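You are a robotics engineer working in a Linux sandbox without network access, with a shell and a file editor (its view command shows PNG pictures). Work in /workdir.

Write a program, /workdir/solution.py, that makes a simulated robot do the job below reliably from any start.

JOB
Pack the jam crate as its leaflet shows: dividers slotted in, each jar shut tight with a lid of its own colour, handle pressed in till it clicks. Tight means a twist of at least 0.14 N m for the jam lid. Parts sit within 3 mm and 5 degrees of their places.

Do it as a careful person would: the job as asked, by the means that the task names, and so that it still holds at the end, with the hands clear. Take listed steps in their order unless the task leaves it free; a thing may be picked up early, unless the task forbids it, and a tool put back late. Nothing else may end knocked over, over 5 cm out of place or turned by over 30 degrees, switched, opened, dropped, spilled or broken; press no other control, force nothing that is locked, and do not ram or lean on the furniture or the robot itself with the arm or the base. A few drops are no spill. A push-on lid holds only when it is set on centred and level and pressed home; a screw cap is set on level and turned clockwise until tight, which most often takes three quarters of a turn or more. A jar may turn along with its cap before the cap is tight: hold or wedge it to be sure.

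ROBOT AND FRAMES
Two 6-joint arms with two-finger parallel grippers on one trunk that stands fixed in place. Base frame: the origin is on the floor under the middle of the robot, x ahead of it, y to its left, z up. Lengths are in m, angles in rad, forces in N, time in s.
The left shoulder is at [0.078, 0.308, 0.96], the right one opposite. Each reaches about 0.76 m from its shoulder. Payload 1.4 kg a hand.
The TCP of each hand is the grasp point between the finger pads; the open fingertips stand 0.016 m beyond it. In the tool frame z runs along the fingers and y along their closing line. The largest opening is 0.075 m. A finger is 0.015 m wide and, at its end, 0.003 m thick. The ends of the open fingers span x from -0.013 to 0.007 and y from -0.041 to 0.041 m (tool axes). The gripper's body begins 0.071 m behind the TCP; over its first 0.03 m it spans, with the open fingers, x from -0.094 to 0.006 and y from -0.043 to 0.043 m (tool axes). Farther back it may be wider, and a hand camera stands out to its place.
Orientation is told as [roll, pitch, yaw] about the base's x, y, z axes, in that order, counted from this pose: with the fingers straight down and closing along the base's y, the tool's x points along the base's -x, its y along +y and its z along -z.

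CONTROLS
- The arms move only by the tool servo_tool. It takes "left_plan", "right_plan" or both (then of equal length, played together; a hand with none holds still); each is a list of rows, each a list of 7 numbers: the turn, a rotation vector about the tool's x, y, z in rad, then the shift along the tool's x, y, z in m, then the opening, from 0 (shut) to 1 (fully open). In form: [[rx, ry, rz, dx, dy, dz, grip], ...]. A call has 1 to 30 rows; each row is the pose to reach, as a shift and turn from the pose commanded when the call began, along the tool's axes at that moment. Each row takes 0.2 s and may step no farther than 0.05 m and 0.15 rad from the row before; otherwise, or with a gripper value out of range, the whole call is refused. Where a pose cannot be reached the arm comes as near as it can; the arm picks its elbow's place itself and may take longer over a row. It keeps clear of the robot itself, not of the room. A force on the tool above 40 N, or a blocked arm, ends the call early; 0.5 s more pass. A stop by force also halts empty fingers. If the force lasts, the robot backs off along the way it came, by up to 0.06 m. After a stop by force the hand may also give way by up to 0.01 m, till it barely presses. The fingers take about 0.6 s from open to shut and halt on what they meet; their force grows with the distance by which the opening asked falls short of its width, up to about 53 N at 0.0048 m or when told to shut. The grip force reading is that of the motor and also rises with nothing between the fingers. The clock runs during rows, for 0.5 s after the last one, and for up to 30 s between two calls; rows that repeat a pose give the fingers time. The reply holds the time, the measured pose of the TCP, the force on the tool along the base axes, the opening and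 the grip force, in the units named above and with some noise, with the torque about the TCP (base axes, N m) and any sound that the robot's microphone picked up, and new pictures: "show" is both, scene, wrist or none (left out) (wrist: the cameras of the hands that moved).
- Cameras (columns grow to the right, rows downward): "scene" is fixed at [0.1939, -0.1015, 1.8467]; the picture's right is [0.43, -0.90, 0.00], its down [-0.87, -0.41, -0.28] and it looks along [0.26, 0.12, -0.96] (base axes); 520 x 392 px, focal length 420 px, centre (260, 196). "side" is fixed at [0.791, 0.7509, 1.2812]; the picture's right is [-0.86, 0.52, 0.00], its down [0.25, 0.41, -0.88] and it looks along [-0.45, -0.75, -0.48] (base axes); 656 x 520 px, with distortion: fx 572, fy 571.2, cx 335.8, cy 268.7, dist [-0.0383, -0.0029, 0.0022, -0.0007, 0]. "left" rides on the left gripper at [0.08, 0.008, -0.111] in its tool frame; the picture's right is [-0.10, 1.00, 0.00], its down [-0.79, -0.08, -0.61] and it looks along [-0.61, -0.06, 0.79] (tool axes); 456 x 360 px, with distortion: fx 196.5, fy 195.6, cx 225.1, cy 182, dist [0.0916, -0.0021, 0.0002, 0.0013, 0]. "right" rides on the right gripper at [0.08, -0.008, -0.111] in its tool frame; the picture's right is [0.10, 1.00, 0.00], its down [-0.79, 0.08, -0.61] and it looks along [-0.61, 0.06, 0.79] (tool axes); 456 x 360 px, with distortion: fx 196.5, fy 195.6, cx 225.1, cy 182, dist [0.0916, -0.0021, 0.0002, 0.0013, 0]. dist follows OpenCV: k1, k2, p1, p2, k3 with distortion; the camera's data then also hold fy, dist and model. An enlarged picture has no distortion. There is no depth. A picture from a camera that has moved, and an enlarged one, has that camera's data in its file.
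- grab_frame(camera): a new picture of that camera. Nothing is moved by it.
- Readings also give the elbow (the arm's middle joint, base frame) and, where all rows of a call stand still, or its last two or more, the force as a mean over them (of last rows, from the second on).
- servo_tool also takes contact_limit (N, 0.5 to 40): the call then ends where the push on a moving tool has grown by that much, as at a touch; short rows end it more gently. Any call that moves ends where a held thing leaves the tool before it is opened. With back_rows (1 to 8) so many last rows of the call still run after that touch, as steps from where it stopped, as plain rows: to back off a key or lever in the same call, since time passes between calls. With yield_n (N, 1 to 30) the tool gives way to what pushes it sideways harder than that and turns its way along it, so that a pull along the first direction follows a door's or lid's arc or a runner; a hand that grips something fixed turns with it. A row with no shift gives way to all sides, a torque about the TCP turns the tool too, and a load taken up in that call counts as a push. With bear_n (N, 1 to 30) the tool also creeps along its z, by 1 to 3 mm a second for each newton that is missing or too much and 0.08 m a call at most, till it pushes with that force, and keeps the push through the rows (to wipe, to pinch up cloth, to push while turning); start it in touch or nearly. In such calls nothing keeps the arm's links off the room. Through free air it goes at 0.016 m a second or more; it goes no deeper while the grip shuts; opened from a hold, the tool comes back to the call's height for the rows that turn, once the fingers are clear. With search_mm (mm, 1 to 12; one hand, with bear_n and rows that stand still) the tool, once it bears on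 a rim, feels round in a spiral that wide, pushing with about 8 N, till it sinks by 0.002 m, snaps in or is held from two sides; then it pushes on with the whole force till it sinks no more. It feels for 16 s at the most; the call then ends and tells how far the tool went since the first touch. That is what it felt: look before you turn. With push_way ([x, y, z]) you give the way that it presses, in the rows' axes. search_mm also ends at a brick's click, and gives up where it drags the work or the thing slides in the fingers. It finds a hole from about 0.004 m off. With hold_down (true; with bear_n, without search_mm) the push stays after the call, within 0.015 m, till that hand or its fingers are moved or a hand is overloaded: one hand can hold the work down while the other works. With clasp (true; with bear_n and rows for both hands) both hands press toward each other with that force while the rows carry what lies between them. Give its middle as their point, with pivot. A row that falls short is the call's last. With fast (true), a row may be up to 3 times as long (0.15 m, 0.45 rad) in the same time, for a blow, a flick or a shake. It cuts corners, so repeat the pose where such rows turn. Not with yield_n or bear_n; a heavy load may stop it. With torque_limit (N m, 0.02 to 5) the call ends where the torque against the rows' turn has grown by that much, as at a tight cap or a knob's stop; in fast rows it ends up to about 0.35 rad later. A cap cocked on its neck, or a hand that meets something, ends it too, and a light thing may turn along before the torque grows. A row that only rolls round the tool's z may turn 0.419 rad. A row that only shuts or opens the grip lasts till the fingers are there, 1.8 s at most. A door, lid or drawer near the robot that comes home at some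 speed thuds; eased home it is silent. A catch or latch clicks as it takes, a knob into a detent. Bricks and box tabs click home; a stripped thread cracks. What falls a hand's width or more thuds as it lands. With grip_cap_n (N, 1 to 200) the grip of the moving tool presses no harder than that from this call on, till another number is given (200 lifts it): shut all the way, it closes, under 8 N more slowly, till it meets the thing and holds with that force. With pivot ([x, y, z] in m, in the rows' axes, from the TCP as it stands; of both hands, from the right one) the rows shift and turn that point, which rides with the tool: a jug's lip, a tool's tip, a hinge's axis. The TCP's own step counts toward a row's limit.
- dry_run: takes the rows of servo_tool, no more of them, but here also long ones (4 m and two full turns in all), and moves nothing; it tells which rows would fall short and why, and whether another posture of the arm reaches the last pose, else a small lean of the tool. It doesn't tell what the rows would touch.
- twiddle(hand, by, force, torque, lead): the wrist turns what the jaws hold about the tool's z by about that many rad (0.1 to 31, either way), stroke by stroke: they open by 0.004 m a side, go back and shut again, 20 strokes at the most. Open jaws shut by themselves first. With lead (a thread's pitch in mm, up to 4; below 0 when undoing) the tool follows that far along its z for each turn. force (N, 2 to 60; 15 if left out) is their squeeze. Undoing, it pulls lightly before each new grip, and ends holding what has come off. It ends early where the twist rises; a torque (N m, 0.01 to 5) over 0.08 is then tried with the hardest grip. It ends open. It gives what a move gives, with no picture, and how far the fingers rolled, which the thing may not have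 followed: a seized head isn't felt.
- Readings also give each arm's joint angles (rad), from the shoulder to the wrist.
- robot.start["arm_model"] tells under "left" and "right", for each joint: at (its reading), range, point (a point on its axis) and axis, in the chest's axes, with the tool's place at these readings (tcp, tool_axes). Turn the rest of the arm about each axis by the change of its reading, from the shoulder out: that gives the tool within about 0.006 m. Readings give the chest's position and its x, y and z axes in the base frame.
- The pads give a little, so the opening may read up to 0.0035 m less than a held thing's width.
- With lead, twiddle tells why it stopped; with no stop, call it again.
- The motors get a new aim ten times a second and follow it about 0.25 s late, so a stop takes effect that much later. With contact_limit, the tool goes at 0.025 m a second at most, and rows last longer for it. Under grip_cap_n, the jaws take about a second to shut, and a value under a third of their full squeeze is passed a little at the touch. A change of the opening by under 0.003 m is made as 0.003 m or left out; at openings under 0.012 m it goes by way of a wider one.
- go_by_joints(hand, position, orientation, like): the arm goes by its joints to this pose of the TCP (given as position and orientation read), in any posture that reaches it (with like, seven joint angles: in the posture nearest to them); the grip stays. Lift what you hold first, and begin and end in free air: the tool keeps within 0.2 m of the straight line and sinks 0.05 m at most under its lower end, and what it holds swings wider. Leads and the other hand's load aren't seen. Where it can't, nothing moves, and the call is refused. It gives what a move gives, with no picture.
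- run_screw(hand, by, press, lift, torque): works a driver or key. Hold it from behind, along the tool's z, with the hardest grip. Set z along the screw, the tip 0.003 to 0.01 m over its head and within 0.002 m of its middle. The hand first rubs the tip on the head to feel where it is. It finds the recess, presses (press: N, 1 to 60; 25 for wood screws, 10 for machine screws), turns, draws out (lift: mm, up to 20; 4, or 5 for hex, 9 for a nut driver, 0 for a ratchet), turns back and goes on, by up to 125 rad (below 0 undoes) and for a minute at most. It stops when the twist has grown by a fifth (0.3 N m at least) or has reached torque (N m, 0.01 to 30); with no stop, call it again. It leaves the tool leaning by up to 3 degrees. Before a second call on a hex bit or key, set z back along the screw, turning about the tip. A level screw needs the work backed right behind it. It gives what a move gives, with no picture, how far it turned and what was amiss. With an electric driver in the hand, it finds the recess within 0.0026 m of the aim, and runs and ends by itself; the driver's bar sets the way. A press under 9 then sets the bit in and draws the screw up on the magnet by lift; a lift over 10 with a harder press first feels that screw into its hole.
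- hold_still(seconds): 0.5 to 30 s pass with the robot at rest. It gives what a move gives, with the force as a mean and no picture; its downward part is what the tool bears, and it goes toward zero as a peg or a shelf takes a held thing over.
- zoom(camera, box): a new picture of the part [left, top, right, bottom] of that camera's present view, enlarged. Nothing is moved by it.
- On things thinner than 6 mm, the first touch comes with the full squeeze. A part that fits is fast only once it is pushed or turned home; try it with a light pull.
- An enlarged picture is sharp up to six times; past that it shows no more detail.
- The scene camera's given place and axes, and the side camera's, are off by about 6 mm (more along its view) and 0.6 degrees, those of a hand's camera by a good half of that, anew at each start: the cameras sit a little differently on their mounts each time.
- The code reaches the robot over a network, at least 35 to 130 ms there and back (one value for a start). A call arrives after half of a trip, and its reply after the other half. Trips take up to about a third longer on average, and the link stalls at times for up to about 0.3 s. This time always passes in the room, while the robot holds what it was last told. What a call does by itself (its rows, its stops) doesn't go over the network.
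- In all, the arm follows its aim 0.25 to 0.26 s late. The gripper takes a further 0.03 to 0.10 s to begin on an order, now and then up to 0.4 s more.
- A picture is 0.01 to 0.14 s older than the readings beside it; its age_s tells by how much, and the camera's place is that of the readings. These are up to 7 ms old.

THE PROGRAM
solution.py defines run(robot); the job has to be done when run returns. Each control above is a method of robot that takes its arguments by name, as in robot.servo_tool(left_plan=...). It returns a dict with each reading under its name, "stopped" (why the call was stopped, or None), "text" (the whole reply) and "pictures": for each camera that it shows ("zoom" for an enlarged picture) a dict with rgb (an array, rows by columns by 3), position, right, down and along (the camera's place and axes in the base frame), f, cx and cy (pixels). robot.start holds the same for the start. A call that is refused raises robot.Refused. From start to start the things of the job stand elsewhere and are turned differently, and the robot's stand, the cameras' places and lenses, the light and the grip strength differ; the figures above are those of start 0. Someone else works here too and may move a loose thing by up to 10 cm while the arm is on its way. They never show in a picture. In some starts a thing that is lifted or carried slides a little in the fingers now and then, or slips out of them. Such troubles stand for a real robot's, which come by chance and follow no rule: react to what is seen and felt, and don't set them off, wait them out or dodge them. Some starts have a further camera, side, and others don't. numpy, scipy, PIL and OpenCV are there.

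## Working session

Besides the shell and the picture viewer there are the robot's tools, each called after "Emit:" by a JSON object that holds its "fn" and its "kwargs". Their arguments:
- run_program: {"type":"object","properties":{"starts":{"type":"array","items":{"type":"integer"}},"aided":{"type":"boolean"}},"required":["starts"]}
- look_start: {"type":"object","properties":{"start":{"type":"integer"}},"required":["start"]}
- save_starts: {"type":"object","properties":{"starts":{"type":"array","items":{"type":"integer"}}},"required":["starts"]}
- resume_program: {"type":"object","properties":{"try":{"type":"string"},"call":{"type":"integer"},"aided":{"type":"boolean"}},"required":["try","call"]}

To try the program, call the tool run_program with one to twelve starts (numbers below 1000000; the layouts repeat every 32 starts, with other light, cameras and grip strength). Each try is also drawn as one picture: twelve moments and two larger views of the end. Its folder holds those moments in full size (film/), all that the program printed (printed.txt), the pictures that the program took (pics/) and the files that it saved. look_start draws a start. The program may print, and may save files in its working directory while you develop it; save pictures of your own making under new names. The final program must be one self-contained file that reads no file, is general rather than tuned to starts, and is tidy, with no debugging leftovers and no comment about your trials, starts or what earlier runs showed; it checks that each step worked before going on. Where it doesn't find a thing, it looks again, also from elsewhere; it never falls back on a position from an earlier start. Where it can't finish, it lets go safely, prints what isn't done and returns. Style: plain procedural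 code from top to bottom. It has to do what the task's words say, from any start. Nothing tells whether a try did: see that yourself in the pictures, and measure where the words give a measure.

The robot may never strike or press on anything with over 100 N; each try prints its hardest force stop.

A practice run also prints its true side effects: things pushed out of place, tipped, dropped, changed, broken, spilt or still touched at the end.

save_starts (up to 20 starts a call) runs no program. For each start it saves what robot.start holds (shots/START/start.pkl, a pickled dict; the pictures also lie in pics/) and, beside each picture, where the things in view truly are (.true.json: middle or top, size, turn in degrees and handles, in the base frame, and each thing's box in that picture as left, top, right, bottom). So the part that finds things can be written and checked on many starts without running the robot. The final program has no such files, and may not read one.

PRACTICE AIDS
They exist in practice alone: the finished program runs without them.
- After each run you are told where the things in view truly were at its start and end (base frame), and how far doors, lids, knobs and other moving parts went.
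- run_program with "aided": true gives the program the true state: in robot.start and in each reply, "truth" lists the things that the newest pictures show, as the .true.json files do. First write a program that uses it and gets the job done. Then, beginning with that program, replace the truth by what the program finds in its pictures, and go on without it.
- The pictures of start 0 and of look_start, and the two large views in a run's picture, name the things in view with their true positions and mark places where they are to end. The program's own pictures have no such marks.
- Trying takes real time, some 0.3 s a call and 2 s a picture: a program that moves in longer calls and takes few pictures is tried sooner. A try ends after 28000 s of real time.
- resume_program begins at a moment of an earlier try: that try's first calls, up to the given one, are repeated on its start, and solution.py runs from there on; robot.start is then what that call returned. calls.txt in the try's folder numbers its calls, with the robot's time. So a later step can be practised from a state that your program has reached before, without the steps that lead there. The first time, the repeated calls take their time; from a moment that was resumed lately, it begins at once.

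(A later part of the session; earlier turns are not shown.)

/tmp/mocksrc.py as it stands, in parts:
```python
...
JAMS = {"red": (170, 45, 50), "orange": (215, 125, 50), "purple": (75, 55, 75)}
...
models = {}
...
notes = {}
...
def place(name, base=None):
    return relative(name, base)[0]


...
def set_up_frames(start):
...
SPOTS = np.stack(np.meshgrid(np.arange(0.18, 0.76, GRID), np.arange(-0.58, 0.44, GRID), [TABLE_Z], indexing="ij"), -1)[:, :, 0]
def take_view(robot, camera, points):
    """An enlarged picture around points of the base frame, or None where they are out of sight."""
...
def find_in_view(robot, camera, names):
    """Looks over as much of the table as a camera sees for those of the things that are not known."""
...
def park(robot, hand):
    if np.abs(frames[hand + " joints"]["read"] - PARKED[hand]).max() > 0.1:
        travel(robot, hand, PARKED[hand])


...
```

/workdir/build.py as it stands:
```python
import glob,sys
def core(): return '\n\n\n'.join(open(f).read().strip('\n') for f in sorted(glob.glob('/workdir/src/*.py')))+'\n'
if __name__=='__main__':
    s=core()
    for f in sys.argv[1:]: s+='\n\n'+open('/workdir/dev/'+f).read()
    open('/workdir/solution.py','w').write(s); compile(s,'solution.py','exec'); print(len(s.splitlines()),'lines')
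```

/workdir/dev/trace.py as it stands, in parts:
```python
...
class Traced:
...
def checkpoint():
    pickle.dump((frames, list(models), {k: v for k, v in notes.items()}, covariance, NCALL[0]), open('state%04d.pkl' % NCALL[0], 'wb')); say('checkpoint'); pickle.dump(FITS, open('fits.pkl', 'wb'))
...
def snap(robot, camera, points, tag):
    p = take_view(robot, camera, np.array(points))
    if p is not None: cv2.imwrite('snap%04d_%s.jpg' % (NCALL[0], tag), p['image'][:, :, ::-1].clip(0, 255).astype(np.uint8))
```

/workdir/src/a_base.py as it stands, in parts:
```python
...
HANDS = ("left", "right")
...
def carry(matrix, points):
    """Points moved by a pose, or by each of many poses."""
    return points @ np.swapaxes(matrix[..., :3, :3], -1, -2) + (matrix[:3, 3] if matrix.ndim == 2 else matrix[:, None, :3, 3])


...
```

```bash
cd /workdir && cat dev/trace.py dev/mock.py dev/e9.py dev/e10.py dev/e11.py dev/st.py t5.py lay.py mont.py
```

```text
import pickle, os, time, sys, json
LOG = open('trace.txt', 'w'); NCALL = [0]; FITS = []
np.set_printoptions(precision=1, suppress=True, linewidth=200)
def say(*a):
    print('[%d %.0fs]' % (NCALL[0], readings.get('t', 0)), *a, file=LOG, flush=True)
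def tw(T):
    t = to_twist(T); return np.r_[t[:3] / DEG, t[3:] / MM]
class Traced:
    def __init__(s, robot):
        s.robot = robot; s.start = robot.start; s.Refused = robot.Refused
    def __getattr__(s, name):
        f = getattr(s.robot, name)
        def g(**k):
            r = f(**k); NCALL[0] += 1
            opts = {a: b for a, b in k.items() if not a.endswith('plan')}
            if r.get('truth'): notes['truth'] = {**notes.get('truth', {}), NCALL[0]: r['truth']}
            extra = [l for l in r['text'].splitlines() if not l.startswith(('left', 'right', 'chest', 't:'))] if name != 'zoom' and name != 'grab_frame' else []
            if name != 'zoom' and (opts or extra or r.get('stopped')):
                h = k.get('hand') or ('left' if 'left_plan' in k else 'right')
                say('   call', name, opts, 'F', r.get(h + '_wrist_force'), 'M', r.get(h + '_wrist_torque'), 'w', r.get(h + '_grip_width'), str(r.get('stopped'))[:75], [e[:200] for e in extra if not r.get('stopped') or r['stopped'][:30] not in e])
            return r
        return g
_fit_view, _fit_model = fit_view, fit_model
LAST = {}
def fit_model(view, model, placed, cov, others):
    out = _fit_model(view, model, placed, cov, others)
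    LAST.setdefault('first', (placed, cov)); LAST.update(placed=placed @ from_twist(out[0]), others=others, model=model, info=out[1])
    return out
def fit_view(view, name, least=GOOD_FIT):
    LAST.clear(); q = _fit_view(view, name, least)
    i, cue, w = visible_edges(view, LAST['model'], LAST['placed'], LAST['others'])
    im = cv2.resize(view['image'][:, :, ::-1].clip(0, 255).astype(np.uint8), None, fx=1.5, fy=1.5, interpolation=cv2.INTER_CUBIC)
    for u, c in zip(project(view, carry(LAST['placed'], LAST['model']['point'][i])), cue.any(1)):
        cv2.circle(im, (int(((u[0] + .5) * 1.5 - .5) * 16), int(((u[1] + .5) * 1.5 - .5) * 16)), 14, (0, 255, 0) if c else (255, 0, 255), -1, cv2.LINE_AA, 4)
    cv2.putText(im, '%d %s %.2f' % (NCALL[0], name, q), (4, 18), 0, .6, (0, 255, 255), 2)
    cv2.imwrite('fit%04d.jpg' % NCALL[0], im)
    d = inverse(LAST['first'][0]) @ LAST['placed']
    say('fit', view['camera'][:5], name, 'q %.2f' % q, 'n', len(i), 'moved', tw(d), '' if q >= least else 'REJECTED')
    FITS.append(dict(n=NCALL[0], name=name, camera=view['camera'], q=q, placed=LAST['placed'], info=LAST['info'], first=LAST['first'], f=view['f'], centre=view['centre'],
                     read={h: frames[h + ' joints']['read'] for h in HANDS}, width={h: readings[h + '_grip_width'] for h in HANDS}, parent=frames[name]['parent'],
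                     others={o: place(o, view['camera']) for o in [*models, *HANDS] if o != name}, racked=list(notes['racked']), slotted=dict(notes['slotted'])))
    return q
def checkpoint():
    pickle.dump((frames, list(models), {k: v for k, v in notes.items()}, covariance, NCALL[0]), open('state%04d.pkl' % NCALL[0], 'wb')); say('checkpoint'); pickle.dump(FITS, open('fits.pkl', 'wb'))
def restore(robot, path):
    f, m, n, c, k = pickle.load(open(path, 'rb')); frames.update(f); notes.update(n); covariance[:] = c; NCALL[0] = k
    for name in m: models[name] = build_model(name)
    if 'left_position' in robot.start: note(robot.start)
def snap(robot, camera, points, tag):
    p = take_view(robot, camera, np.array(points))
    if p is not None: cv2.imwrite('snap%04d_%s.jpg' % (NCALL[0], tag), p['image'][:, :, ::-1].clip(0, 255).astype(np.uint8))
"""Offline kinematic stand-in: python3 dev/mock.py devfile starts..."""
import sys,os,time,pickle,traceback; sys.path.insert(0,'/workdir'); os.chdir('/workdir')
import build, numpy as np, cv2
from lay import things
def make(start,files):
    S={}
    src=build.core()+''.join('\n\n'+open('/workdir/dev/'+f).read() for f in files)
    open('/tmp/mocksrc.py','w').write(src)
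    st=pickle.load(open(f'/workdir/shots/{start}/start.pkl','rb')); ts=things(start)
    os.makedirs(f'/tmp/mock{start}',exist_ok=True); os.chdir(f'/tmp/mock{start}')
    exec(compile(src,'/tmp/mocksrc.py','exec'),S); os.chdir('/workdir')
    g=type('G',(),{'__getattr__':lambda s,k:S[k]})()
    class R:
        Refused=RuntimeError
        def __init__(s):
            s.start=st; s.T={h:g.read_tool(st,h) for h in g.HANDS}; s.w={h:.075 for h in g.HANDS}; s.t=0; s.turned={}
        def reply(s,stopped=None):
            r={'t':s.t,'stopped':stopped,'text':'','pictures':{}}
            for h in g.HANDS:
                r.update({h+'_position':s.T[h][:3,3].tolist(),h+'_orientation':g.Rotation.from_matrix(s.T[h][:3,:3]@g.FINGERS_DOWN).as_euler('xyz').tolist(),h+'_grip_width':s.w[h],h+'_grasp_force':0,h+'_wrist_force':[0,0,0],h+'_wrist_torque':[0,0,0]})
            return r
        def servo_tool(s,left_plan=None,right_plan=None,**k):
            for h,rows in (('left',left_plan),('right',right_plan)):
                if rows is None: continue
                rows=np.array(rows); assert 1<=len(rows)<=30 and (0<=rows[:,6]).all() and (rows[:,6]<=1).all()
                P=np.r_[[np.eye(4)],g.from_twist(rows[:,:6])]; d=g.to_twist(np.linalg.inv(P[:-1])@P[1:])
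                assert np.linalg.norm(d[:,:3],axis=1).max()<=.15 and np.linalg.norm(d[:,3:],axis=1).max()<=.05,'row too long'
                old=s.T[h]; s.T[h]=s.T[h]@P[-1]; s.t+=.5+.2*len(rows); w=rows[-1,6]*.075
                q=g.arm_joints(g.inverse(g.ARM_FOOT[h])@old@P); m=np.minimum(q-g.JOINT_LOW,g.JOINT_HIGH-q).min(0)
                if m.min()<0: print('   LIMIT',h,m.round(2))
                held=g.held_by(h)
                for n in held:
                    W=s.T[h]@g.place(n,h); rest=g.TABLE_Z; c=g.inverse(g.place('crate'))@W
                    if n!='crate' and abs(c[0,3])<.09 and abs(c[1,3])<.06: rest+={'lid':g.FLOOR_Z+g.LID_SEAT[2,3],'handle':.014}.get(g.kind_of(n),g.FLOOR_Z)
                    s.T[h]=g.shift(z=max(0,rest-W[2,3]))@s.T[h]
                if w<.003:
                    near=min((n for n in g.models if n!='rack'),key=lambda n:np.linalg.norm(g.carry(g.place(n),g.models[n]['point'])-g.carry(s.T[h],g.PAD),axis=1).min()+.003*(n=='crate')-.003*n.startswith('lid'))
                    w=g.WIDTHS[g.kind_of(held[0] if held else near)]-.0005
                s.w[h]=w
            return s.reply()
    def find(robot,camera,names):
        col={'str':'red','apr':'orange','dam':'purple'}; cnt={}; k=0; found={}
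        for t in ts:
            T=g.upright((*t['centre'][:2],g.TABLE_Z),np.radians(t['yaw']))
            if 'crate' in t['name']: found['crate']=T
            elif 'long' in t['name']: found['rack']=T
            elif 'jar' in t['name']: c=col[t['name'][:3]]; cnt[c]=cnt.get(c,0)+1; found[f'jar {c} {cnt[c]}']=T
            elif 'lid' in t['name']: found[f"lid {list(g.JAMS)[k%3]} {1+k//3}"]=T; k+=1
        for n,T in found.items():
            if n not in g.frames: g.models[n]=g.build_model(n); g.set_frame(n,None,T,g.spread(.1,1,1,.1))
        xs=[T[0,3] for T in found.values()]; mid=(min(xs)+max(xs))/2; ry=found['rack'][1,3]
        g.notes['mat']=np.array([[mid-.2,ry-.1],[mid+.2,.43]])
        g.notes['bare']=g.on_mat(g.SPOTS,0)&(g.SPOTS[...,1]<.26)
        g.notes['free']=cv2.distanceTransform(g.notes['bare'].astype(np.uint8),cv2.DIST_L2,5)*g.GRID
    S.update(find_in_view=find,measure=lambda *a,**k:True,MOCK=True)
    return S,R()
if __name__=='__main__':
    for s in sys.argv[2:]:
        t=time.time(); S,r=make(int(s),['trace.py',*sys.argv[1].split(',')]); os.chdir(f'/tmp/mock{s}')
        try: S['run'](r)
        except Exception: print(traceback.format_exc()[-900:])
        os.chdir('/workdir'); print('start',s,'sim %.0f s'%r.t,'real %.0f s'%(time.time()-t))
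JARS=[f"jar {c} {k}" for c in JAMS for k in (1,2)]; LIDS=[f"lid {c} {k}" for c in JAMS for k in (1,2)]
def run(robot):
    robot = Traced(robot); set_up_frames(robot.start)
    for h in HANDS: park(robot,h)
    find_in_view(robot,'scene',['crate','rack',*JARS,*LIDS])
    print(len(models))
    for h in HANDS: calibrate(robot,h)
    checkpoint()
    for name,x in (('short divider 1',-28.5),('short divider 2',28.5),('long divider',0)):
        unrack(name)
        homes=[upright((x*MM,0,FLOOR_Z),a+(np.pi/2 if x else 0)) for a in (0,np.pi)]
        plan=plan_transfer(name,'crate',homes)
        if plan is None: print('no plan',name); break
        h,g,home=plan['hand'],plan['grasp'],plan['home']; say('PLAN',name,plan['cost'],h,tw(g))
        if not pick(robot,h,name,g): print('pick failed',name); break
        ok=insert(robot,h,name,home,35*MM); print(name,ok)
        if not ok: break
        let_go(robot,h,name,'crate'); measure(robot,h,'crate'); measure(robot,h,name); say('left at',tw(inverse(home)@place(name,'crate')))
        notes['slotted'][name]=home; del models[name]; models['crate']=build_model('crate')
    checkpoint()
    for name in JARS:
        col={'red':1,'orange':0,'purple':-1}[name.split()[1]]*np.sign(place('crate')[1,0]); row=(1 if name[-1]=='1' else -1)*np.sign(place('crate')[0,1])
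        homes=[upright((col*57*MM,row*28.7*MM,FLOOR_Z),a*np.pi/2) for a in range(4)]
        plan=plan_transfer(name,'crate',homes)
        if plan is None: print('no plan',name); continue
        h,g,home=plan['hand'],plan['grasp'],plan['home']; say('PLAN',name,plan['cost'],h,tw(g))
        if not pick(robot,h,name,g): print('pick failed',name); break
        ok=insert(robot,h,name,home,35*MM); print(name,ok)
        if not ok: break
        let_go(robot,h,name,'crate'); measure(robot,h,'crate'); measure(robot,h,name); say('left at',tw(inverse(home)@place(name,'crate')))
    for h in HANDS: park(robot,h)
    checkpoint()
def about(axis_point, angle, drop=0):
    return shift(*axis_point)@upright((0,0,-drop),angle)@shift(*-axis_point)
def run(robot):
    robot = Traced(robot); restore(robot,'/workdir/runs/014_start4/state0379.pkl')
    for n in list(models):
        if n.startswith('jar'):
            T=place(n,'crate'); x=round(T[0,3]/.057)*.057; y=np.sign(T[1,3])*.0287
            set_frame(n,'crate',upright((x,y,FLOOR_Z),round(yaw_of(T)/(np.pi/2))*np.pi/2),spread(.2,1.5,1,.2))
    name,jar='lid purple 1','jar purple 2'
    plan=plan_lid(name,jar); h,g,home=plan['hand'],plan['grasp'],plan['home']; say('PLAN',plan['cost'],h,tw(g),tilt_of(g)/DEG)
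    if not pick(robot,h,name,g): print('pick failed'); return
    checkpoint()
    travel(robot,h,joints_for(h,holding_at(h,name,jar,home,32*MM)))
    measure(robot,h,'crate')
    print(line_up(robot,h,name,jar,home,12*MM))
    checkpoint()
    off=lambda: tw(inverse(home)@place(name,jar))
    lag=0
    while lag<7*MM:
        z=height_over(name,jar,home); glide(robot,h,holding_at(h,name,jar,home,z-3*MM)); lag+=3*MM-z+height_over(name,jar,home)
        say('enter',off(),lag/MM,readings[h+'_wrist_force'])
    measure(robot,h,jar); measure(robot,h,name); say('on',off())
    first=place(h)
    for stroke in range(7):
        ylag=0
        for k in range(6):
            now=place(h); c=place(name)[:3,3]
            goal=about(c,-12.5*DEG,0.1*MM)@now
            path=np.array([about(c,-12.5*DEG*f,0.1*MM*f)@now for f in (.5,1)])
            play(robot,h,joints_for(h,path))
            got=-yaw_of(place(h)@inverse(now))/DEG; ylag+=12.5-got
            say('turn',stroke,k,off(),'ylag %.1f'%ylag,readings[h+'_wrist_force'],[round(x,2) for x in readings[h+'_wrist_torque']],readings[h+'_grip_width'])
            if ylag>7: break
        measure(robot,h,jar); say('jar in crate',tw(place(jar,'crate')))
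        if ylag>7: break
        snap(robot,h,carry(place(jar),np.array([(-.04,-.04,.04),(.04,.04,.08),(-.04,.04,.04),(.04,-.04,.08)])),'s')
        set_opening(robot,h,WIDTHS['lid']+10*MM)
        grasp=inverse(place(name))@place(h); z=place(name,jar)[2,3]
        set_frame(name,jar,shift(z=z)@upright((0,0,0),yaw_of(home)),spread(.5,0,.3,1))
        now=place(h); c=place(name)[:3,3]; a=wrap(yaw_of(place(name)@g@inverse(now)))
        play(robot,h,joints_for(h,np.array([about(c,a*f,-5*MM*min(1,3*f))@now for f in np.linspace(0,1,13)[1:]])))
        measure(robot,h,name); say('free',off())
        settle(robot,h,lambda: place(name)@g,PAD[None],level=1*MM,height=1.3*MM,tries=5)
        say('w',set_opening(robot,h,0),tw(inverse(place(name)@g)@place(h))); attach(name,h)
        glide(robot,h,shift(z=-5*MM)@place(h))
    checkpoint()
    snap(robot,h,carry(place(jar),np.array([(-.04,-.04,.04),(.04,.04,.08),(-.04,.04,.04),(.04,-.04,.08)])),'s')
    let_go(robot,h,name,jar); measure(robot,h,name); say('end',off()); park(robot,h)
def fixjars():
    for n in list(models):
        if n.startswith('jar'):
            T=place(n,'crate'); x=round(T[0,3]/.057)*.057; y=np.sign(T[1,3])*.0287
            set_frame(n,'crate',upright((x,y,FLOOR_Z),round(yaw_of(T)/(np.pi/2))*np.pi/2),spread(.2,1.5,1,.2))
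def run(robot):
    robot = Traced(robot); restore(robot,'/workdir/runs/014_start4/state0379.pkl'); fixjars()
    name='handle'; unrack(name)
    homes=[upright((0,0,14*MM),a) for a in (0,np.pi)]
    plan=plan_transfer(name,'crate',homes); h,g,home=plan['hand'],plan['grasp'],plan['home']; say('PLAN',plan['cost'],h,tw(g),tilt_of(g)/DEG)
    if not pick(robot,h,name,g): print('pick failed'); return
    off=lambda: tw(inverse(home)@place(name,'crate'))
    entry=SOCKET_Z-14*MM
    print(travel(robot,h,joints_for(h,holding_at(h,name,'crate',home,entry+20*MM))))
    print(line_up(robot,h,name,'crate',home,entry))
    checkpoint()
    def looks():
        for cam in ('scene','side'):
            if cam+' camera' in frames:
                for s in (1,-1): snap(robot,cam,carry(place('crate'),np.array([(s*.094+x,y,z) for x in (-.02,.02) for y in (-.02,.02) for z in (.02,.06)])),cam)
    looks()
    for cam in ('scene','side'):
        measure(robot,cam,'crate'); measure(robot,cam,name); say('after',cam,off())
    ok=enter(robot,h,name,'crate',home,entry-7*MM); print(ok)
    looks()
    if ok:
        for k in range(25):
            z=height_over(name,'crate',home)
            q=frames[h+' joints']['read']; T,J=arm_jacobian(q)
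            dq=J.T@np.r_[0,0,0,T[:3,:3].T@(0,0,-2.0)]/STIFFNESS
            play(robot,h,[q+dq]); say('press',k,off(),readings[h+'_wrist_force'])
            if 'lick' in readings['text'] or readings[h+'_wrist_force'][2]>33: break
        print(readings['text'][-400:])
        measure(robot,h,'crate'); measure(robot,h,name); say('seen',off())
        looks()
    checkpoint()
import sys; sys.path.insert(0,'/workdir'); sys.path.insert(0,'/workdir/dev')
import pickle, build, numpy as np
np.set_printoptions(precision=3, suppress=True, linewidth=200)
exec(compile(build.core(),'core','exec'))
def tw(T):
    t = to_twist(T); return np.r_[t[:3] / DEG, t[3:] / MM]
def load_state(path):
    f, m, n, c, k = pickle.load(open(path, 'rb'))
    for t in (frames,models,notes): t.clear()
    frames.update(f); notes.update(n); covariance[:] = c
    for name in m: models[name] = build_model(name)
    for h in HANDS: readings[h+'_grip_width']=notes[h+' opening']
exec(open('/workdir/dev/st.py').read())
from mont import mont
import glob
F=pickle.load(open('runs/014_start4/fits.pkl','rb'))
ims=[];seen={}
for f in F:
    if not f['name'].startswith('jar') or f['q']<.35: continue
    key=(f['name'],f['camera'][:5]=='scene'); seen[key]=seen.get(key,0)+1
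    if seen[key]>1: continue
    im=cv2.resize(cv2.imread('runs/014_start4/fit%04d.jpg'%f['n']),None,fx=1/1.5,fy=1/1.5,interpolation=cv2.INTER_AREA); v=dict(f=f['f'],centre=f['centre'])
    row=[]
    for k in range(4):
        T=f['placed']@upright((0,0,0),k*np.pi/2)
        u,z=np.meshgrid(np.arange(-25,25,.5),np.arange(52,0,-.5))
        P=np.stack([u,np.full(u.shape,-25),z],-1)*MM
        eye=inverse(T)[:3,3]-np.array([0,-25,25])*MM; c=-unit(eye)[1]
        p=sample(im,project(v,carry(T,P))) if c>0.05 else np.zeros(u.shape+(3,),np.uint8)
        cv2.putText(p,'%.2f'%c,(2,12),0,.4,(0,255,0),1); row.append(p)
    ims.append(np.hstack(row))
mont(ims,'v/a.png',3,1.3)
import json,sys,glob,numpy as np,cv2
def things(s):
    out={}
    for f in glob.glob(f'shots/{s}/pics/*.true.json'):
        for t in json.load(open(f))['things']:
            out[(t['name'],tuple(t['centre']))]=t
    return list(out.values())
def plot(ts,title,S=520):
    im=np.full((300,500,3),235,np.uint8)
    P=lambda x,y:(int(250-(y+.04)*S),int(290-(x-.2)*S))
    for b in (.3,-.3):
        for r,c in ((.49,(150,150,150)),(.54,(200,200,200))): cv2.circle(im,P(.06,b),int(r*S),c,1)
    for t in ts:
        x,y,_=t['centre'];a=np.radians(t['yaw']);sx,sy=t['size'][:2]
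        col={'str':(40,40,200),'apr':(0,140,255),'dam':(130,40,110)}.get(t['name'][:3],(60,100,140))
        if 'lid' in t['name']: cv2.circle(im,P(x,y),int(.02*S),(0,150,0),-1);continue
        pts=np.array([P(x+np.cos(a)*i*sx/2-np.sin(a)*j*sy/2,y+np.sin(a)*i*sx/2+np.cos(a)*j*sy/2) for i,j in((1,1),(1,-1),(-1,-1),(-1,1))])
        cv2.fillPoly(im,[pts],col)
    cv2.putText(im,title,(5,18),0,.6,(0,0,0),2); return im
if __name__=='__main__':
    from mont import mont
    mont([plot(things(s),str(s)) for s in range(16)],'v/a.png',4,0.9)
import sys, cv2, numpy as np
def mont(files, out, cols=2, scale=1.0, label=True):
    ims=[cv2.imread(f) if isinstance(f,str) else f for f in files]
    h=max(i.shape[0] for i in ims); w=max(i.shape[1] for i in ims)
    rows=(len(ims)+cols-1)//cols
    M=np.zeros((rows*h,cols*w,3),np.uint8)
    for k,i in enumerate(ims):
        r,c=divmod(k,cols); M[r*h:r*h+i.shape[0],c*w:c*w+i.shape[1]]=i
        if label and isinstance(files[k],str):
            cv2.putText(M,'/'.join(files[k].split('/')[-3:]).replace('/pics','').replace('.png',''),(c*w+2,r*h+12),0,0.4,(0,255,255),1)
    if scale!=1: M=cv2.resize(M,None,fx=scale,fy=scale,interpolation=cv2.INTER_AREA if scale<1 else cv2.INTER_CUBIC)
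    cv2.imwrite(out,M)
if __name__=='__main__':
    mont(sys.argv[4:],sys.argv[1],int(sys.argv[2]),float(sys.argv[3]))
```

```bash
cd /workdir && python3 lay.py && nproc && free -g | head -2 && ls shots/0 shots/0/pics start0/pics runs/014_start4 | head -60
```

```text
2
               total        used        free      shared  buff/cache   available
Mem:               3           0           3           0           0           3
runs/014_start4:
calls.txt
film
film.png
fit0004.jpg
fit0005.jpg
fit0006.jpg
fit0007.jpg
fit0008.jpg
fit0009.jpg
fit0010.jpg
fit0011.jpg
fit0012.jpg
fit0013.jpg
fit0014.jpg
fit0015.jpg
fit0016.jpg
fit0017.jpg
fit0018.jpg
fit0019.jpg
fit0021.jpg
fit0023.jpg
fit0026.jpg
fit0028.jpg
fit0029.jpg
fit0031.jpg
fit0033.jpg
fit0037.jpg
fit0039.jpg
fit0040.jpg
fit0042.jpg
fit0044.jpg
fit0046.jpg
fit0047.jpg
fit0049.jpg
fit0054.jpg
fit0056.jpg
fit0058.jpg
fit0060.jpg
fit0061.jpg
fit0063.jpg
fit0070.jpg
fit0071.jpg
fit0074.jpg
fit0075.jpg
fit0077.jpg
fit0078.jpg
fit0080.jpg
fit0085.jpg
fit0087.jpg
fit0089.jpg
fit0091.jpg
fit0092.jpg
fit0094.jpg
fit0101.jpg
fit0102.jpg
fit0105.jpg
fit0106.jpg
fit0108.jpg
fit0109.jpg
```

View /workdir/start0/pics/000_scene.png

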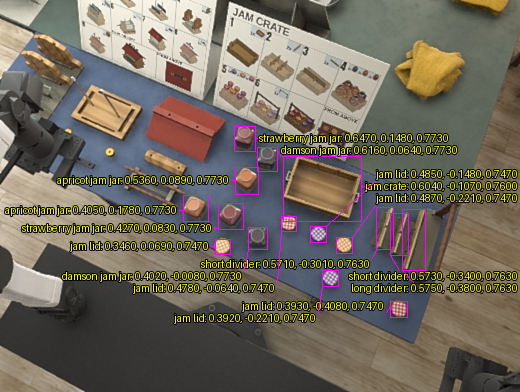

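View /workdir/start0/pics/000_side.png

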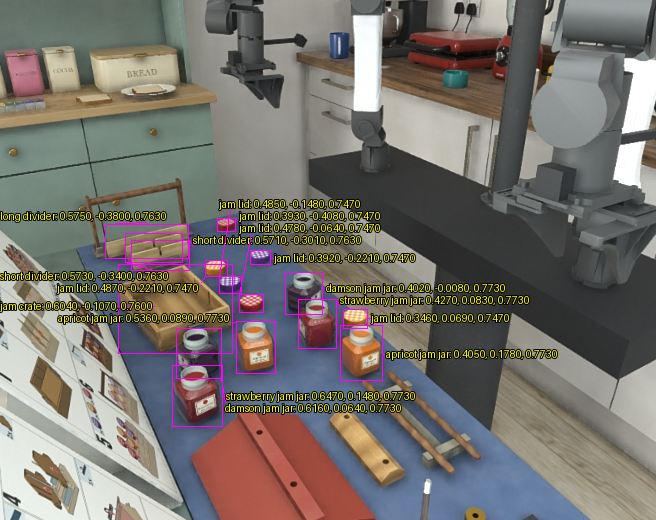

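View /workdir/v/a.png

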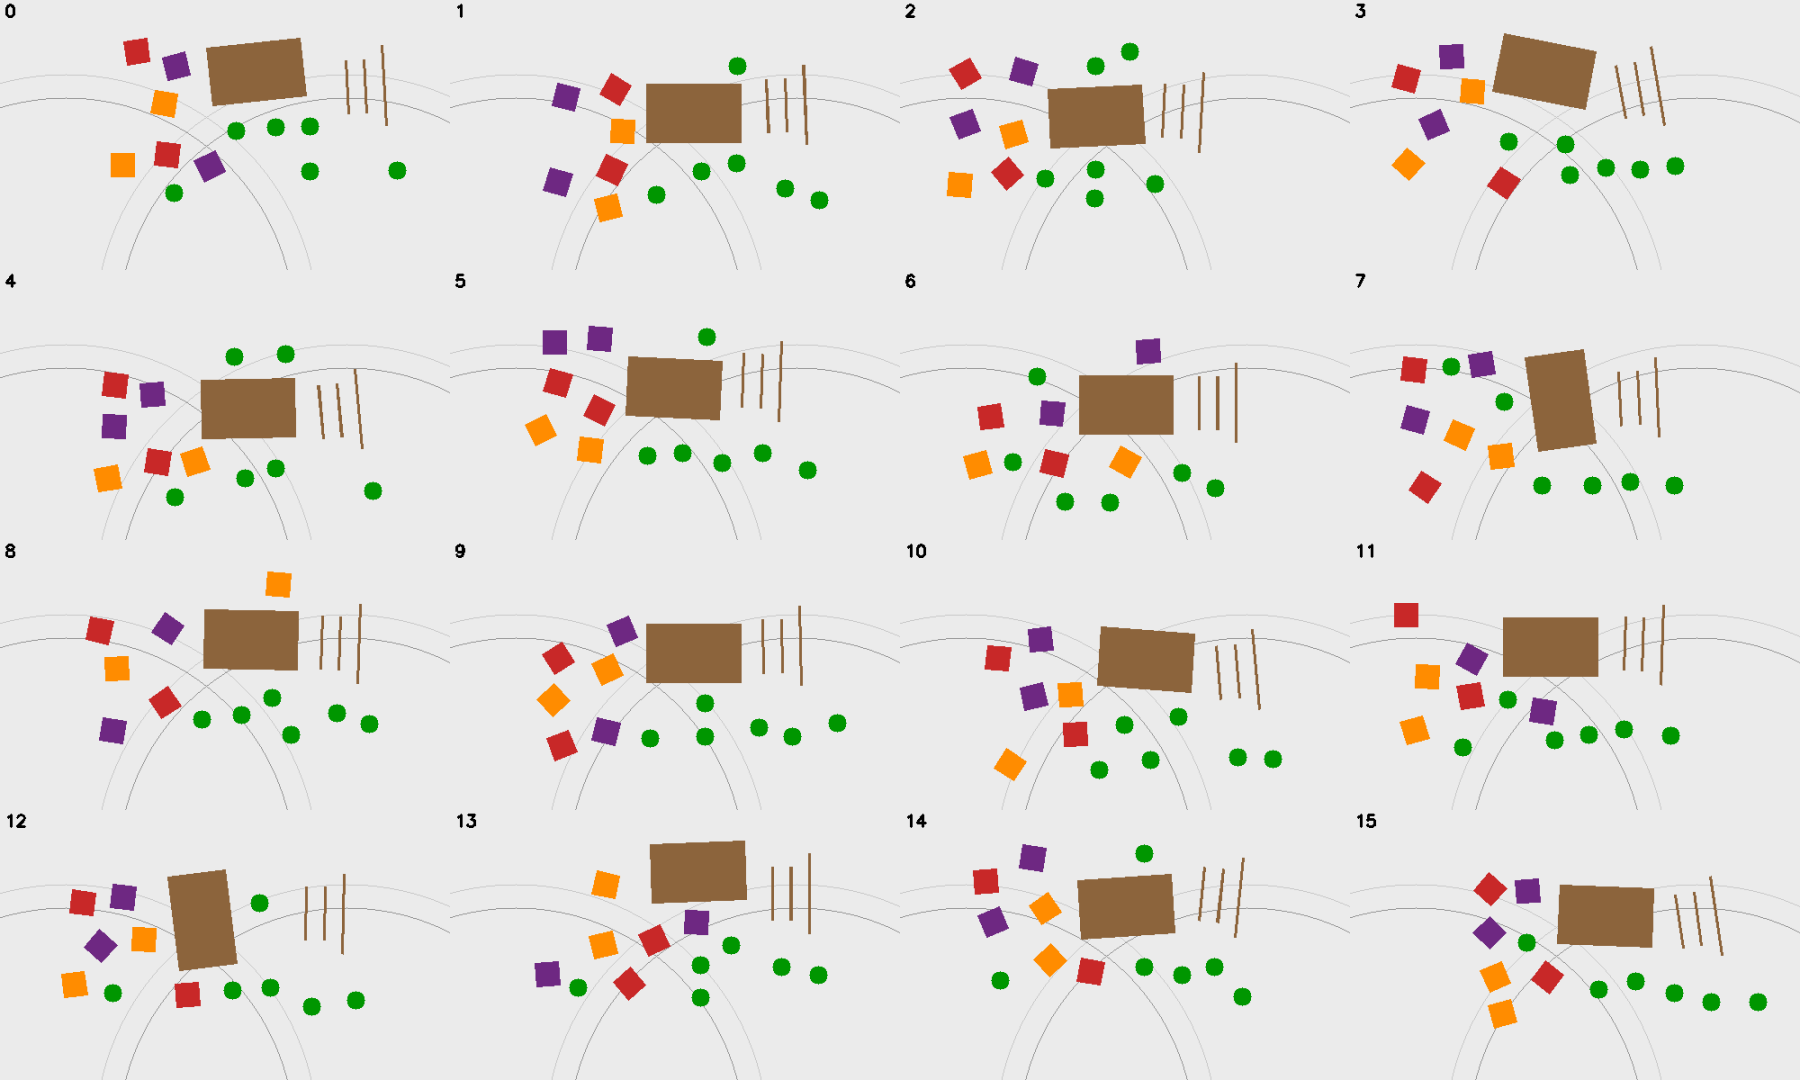

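```bash
cd /workdir && ls runs/002_start0 runs/002_start0/pics; ls v; cat runs/016_start4/printed.txt | tail -20; grep -v ' fit ' runs/016_start4/trace.txt | tail -50 | cut -c1-220
```

```text
runs/002_start0:
calls.txt
film
film.png
pics
printed.txt
solution.py

runs/002_start0/pics:
000_left.json
000_left.png
000_right.json
000_right.png
000_scene.json
000_scene.png
000_side.json
000_side.png
001_zoom.json
001_zoom.png
002_zoom.json
002_zoom.png
003_zoom.json
003_zoom.png
004_zoom.json
004_zoom.png
005_zoom.json
005_zoom.png
006_zoom.json
006_zoom.png
007_zoom.json
007_zoom.png
008_zoom.json
008_zoom.png
009_zoom.json
009_zoom.png
010_zoom.json
010_zoom.png
011_zoom.json
011_zoom.png
012_zoom.json
012_zoom.png
G.pkl
V.pkl
a.png
arm.pkl
b.png
crate.pkl
jar.png
lid.png
mounts.pkl
rack.png
True
True
True
 [4.4, 4.1, 33.5]
right_wrist_torque: [0.14, -0.02, -0.01]
right_grip_width: 0.0128
right_grasp_force: 53.3
right_joint angles: [0.503, 0.817, 0.0, 1.161, 1.114, 1.403, -1.075]
right_elbow: [0.2458, -0.1979, 1.1411]
right joints allow a turn about the tool's z of: [3.316, -0.873]
chest position: [-0.0003, 0.0001, 0.9601]
chest axes: [[1.0, 0.0, 0.0005], [0.0, 1.0, -0.0001], [-0.0005, 0.0001, 1.0]]
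[379 382s] PLAN 0.0 right [  0.  170.    0.   -2.5   0.  113.8] 170.00000000000003
[388 391s] before close [ 0.1  0.   0.  -1.   0.9  1.7]
[389 392s] width 0.0128 53.3
[390 392s] in hand [-0.4 -0.3 -0.  -0.8 -0.6  1.4]
[392 393s] lifted [-0.4 -0.4 -0.1 -0.7 -0.5  1.4]
[406 408s] settled True [ 0.2 -0.1  0.1 -0.2 -0.6 21.7]
[406 408s] checkpoint
[412 408s] after scene [-0.1 -0.2 -0.   0.1 -1.7 21.4]
[414 408s] after side [-0.1 -0.2 -0.   0.1 -1.7 21.4]
[415 410s] enter [-0.2 -0.   0.1  1.2 -0.9 19.6] lag 1.2 [4.9, 2.8, 1.8]
[416 411s] enter [-0.1 -0.1 -0.   0.2 -0.7 17.5] lag 2.1 [0.9, 2.0, 1.0]
[417 412s] enter [-0.2  0.  -0.  -0.2 -0.8 14.9] lag 2.5 [1.3, 1.1, 0.5]
[418 413s] enter [-0.2  0.  -0.  -0.2 -0.6 12. ] lag 2.6 [1.5, 0.3, 0.5]
[423 414s] press 0 [-0.   0.1  0.2 -0.8  0.6  8.8] [-1.8, -1.1, 0.0]
[424 415s] press 1 [ 0.4  0.3  0.2 -1.4  1.2  3.1] [2.6, 1.0, 1.0]
[425 416s] press 2 [ 0.7  0.7  0.1 -2.   3.3 -0.6] [-3.5, -2.6, 2.1]
[426 417s] press 3 [ 0.7  0.7  0.1 -2.9  4.  -1.2] [-8.5, -3.0, 3.7]
[427 418s] press 4 [ 0.5  0.4  0.1 -1.6  2.6 -1.2] [3.4, 1.9, 9.0]
[428 418s] press 5 [ 0.9  0.6  0.1 -2.   4.  -1.9] [-1.5, 0.1, 8.5]
[429 419s] press 6 [ 0.6  0.4  0.1 -1.6  3.1 -2.1] [3.6, 3.7, 13.1]
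[430 420s] press 7 [ 0.9  0.7  0.1 -2.6  4.6 -2.5] [-2.5, -0.9, 12.8]
[431 421s] press 8 [ 0.7  0.4  0.2 -1.7  4.1 -3. ] [1.0, 1.9, 17.2]
[432 422s] press 9 [ 0.9  0.3  0.2 -2.2  4.9 -3.5] [-5.6, 0.2, 17.6]
[433 422s]    call servo_tool {} F [4.3, 2.2, 20.5] M [-0.02, 0.14, 0.03] w 0.0128 None ['heard: snap']
[433 422s] press 10 [ 0.9  0.3  0.3 -1.3  5.2 -6.1] [4.3, 2.2, 20.5]
[434 423s] press 11 [ 1.   0.3  0.3 -1.7  5.6 -5.8] [-0.9, -0.5, 22.0]
[435 424s] press 12 [ 1.4  0.6  0.2 -2.5  7.5 -6.8] [-2.6, -0.2, 22.9]
[436 425s] press 13 [ 0.9  0.3  0.3 -1.5  6.  -7.3] [2.2, 1.9, 27.1]
[437 426s] press 14 [  1.4   0.7   0.4  -2.2   9.4 -11.9] [-4.0, -1.5, 26.8]
[438 426s] press 15 [  1.4   0.4   0.2  -2.2   8.  -12.2] [3.2, 3.5, 31.5]
[439 427s] press 16 [  1.2   0.6   0.3  -2.7   7.9 -12.4] [4.4, 4.1, 33.5]
[441 427s] seen [-0.4 -0.2  0.3  1.  -2.8 -2.5]
[445 427s] checkpoint
```

```bash
cd /workdir && python3 mont.py v/a.png 4 0.8 runs/002_start0/pics/0{01,02,03,04,05,06,07,08,09,10,11,12}_zoom.png
```

```text
(no output)
```

View /workdir/v/a.png

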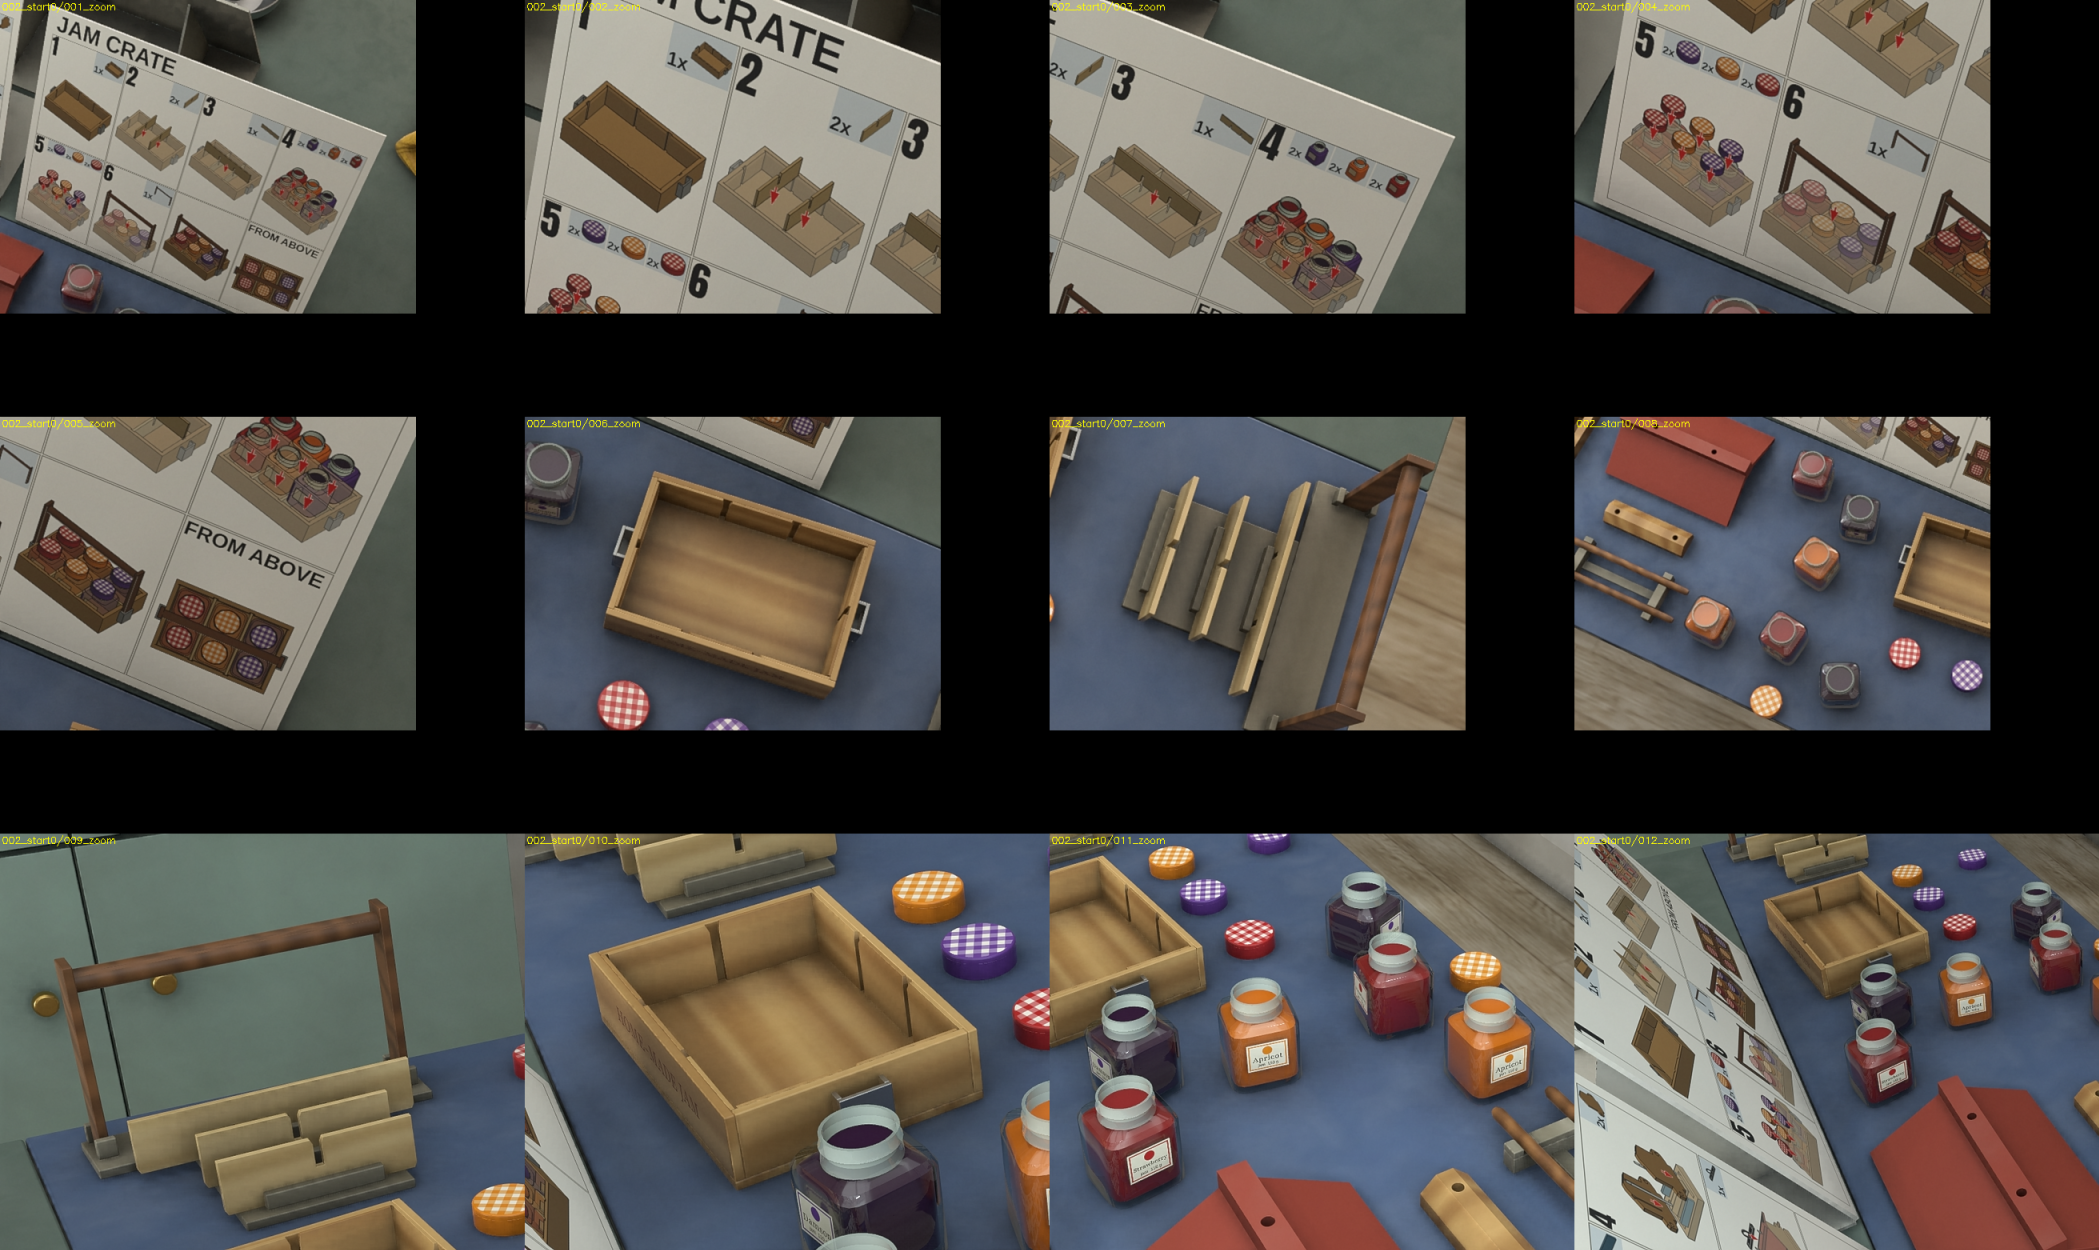

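```bash
cd /workdir && grep -h "width" runs/014_start4/trace.txt | grep -v call | head -12; tail -12 runs/015_start4/printed.txt | cut -c1-900
cat > dev/e12.py <<'EOF'
JARS=[f"jar {c} {k}" for c in JAMS for k in (1,2)]; LIDS=[f"lid {c} {k}" for c in JAMS for k in (1,2)]
def run(robot):
    robot = Traced(robot); set_up_frames(robot.start)
    for h in HANDS: park(robot,h)
    find_in_view(robot,'scene',['crate','rack',*JARS,*LIDS])
    print(len(models))
    out=[]
    for n in JARS:
        if n in models:
            c=carry(place(n),models[n]['corners']); v=take_view(robot,'scene',np.r_[c+.01,c-.01])
            out.append((n,v,place(n,'scene camera'),place(n)))
    pickle.dump(out,open('jars.pkl','wb'))
    x=notes['mat'][1,0]
    snap(robot,'scene',[(x,-.3,.74),(x,.15,.74),(x+.08,-.3,1.0),(x+.08,.15,1.0)],'leaf')
    pickle.dump(take_view(robot,'scene',SPOTS[::20, ::20].reshape(-1, 3)),open('whole.pkl','wb'))
    checkpoint()
EOF
python3 build.py trace.py e12.py
```

```text
[55 63s] width 0.0033 53.2
[86 89s] width 0.0033 53.6
[120 118s] width 0.0029 53.1
[171 163s] width 0.0334 52.8
[201 196s] width 0.0339 53.1
[231 233s] width 0.0337 52.7
[262 263s] width 0.0337 53.3
[304 307s] width 0.0337 52.6
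[348 349s] width 0.0334 52.6
True
1223 lines
```

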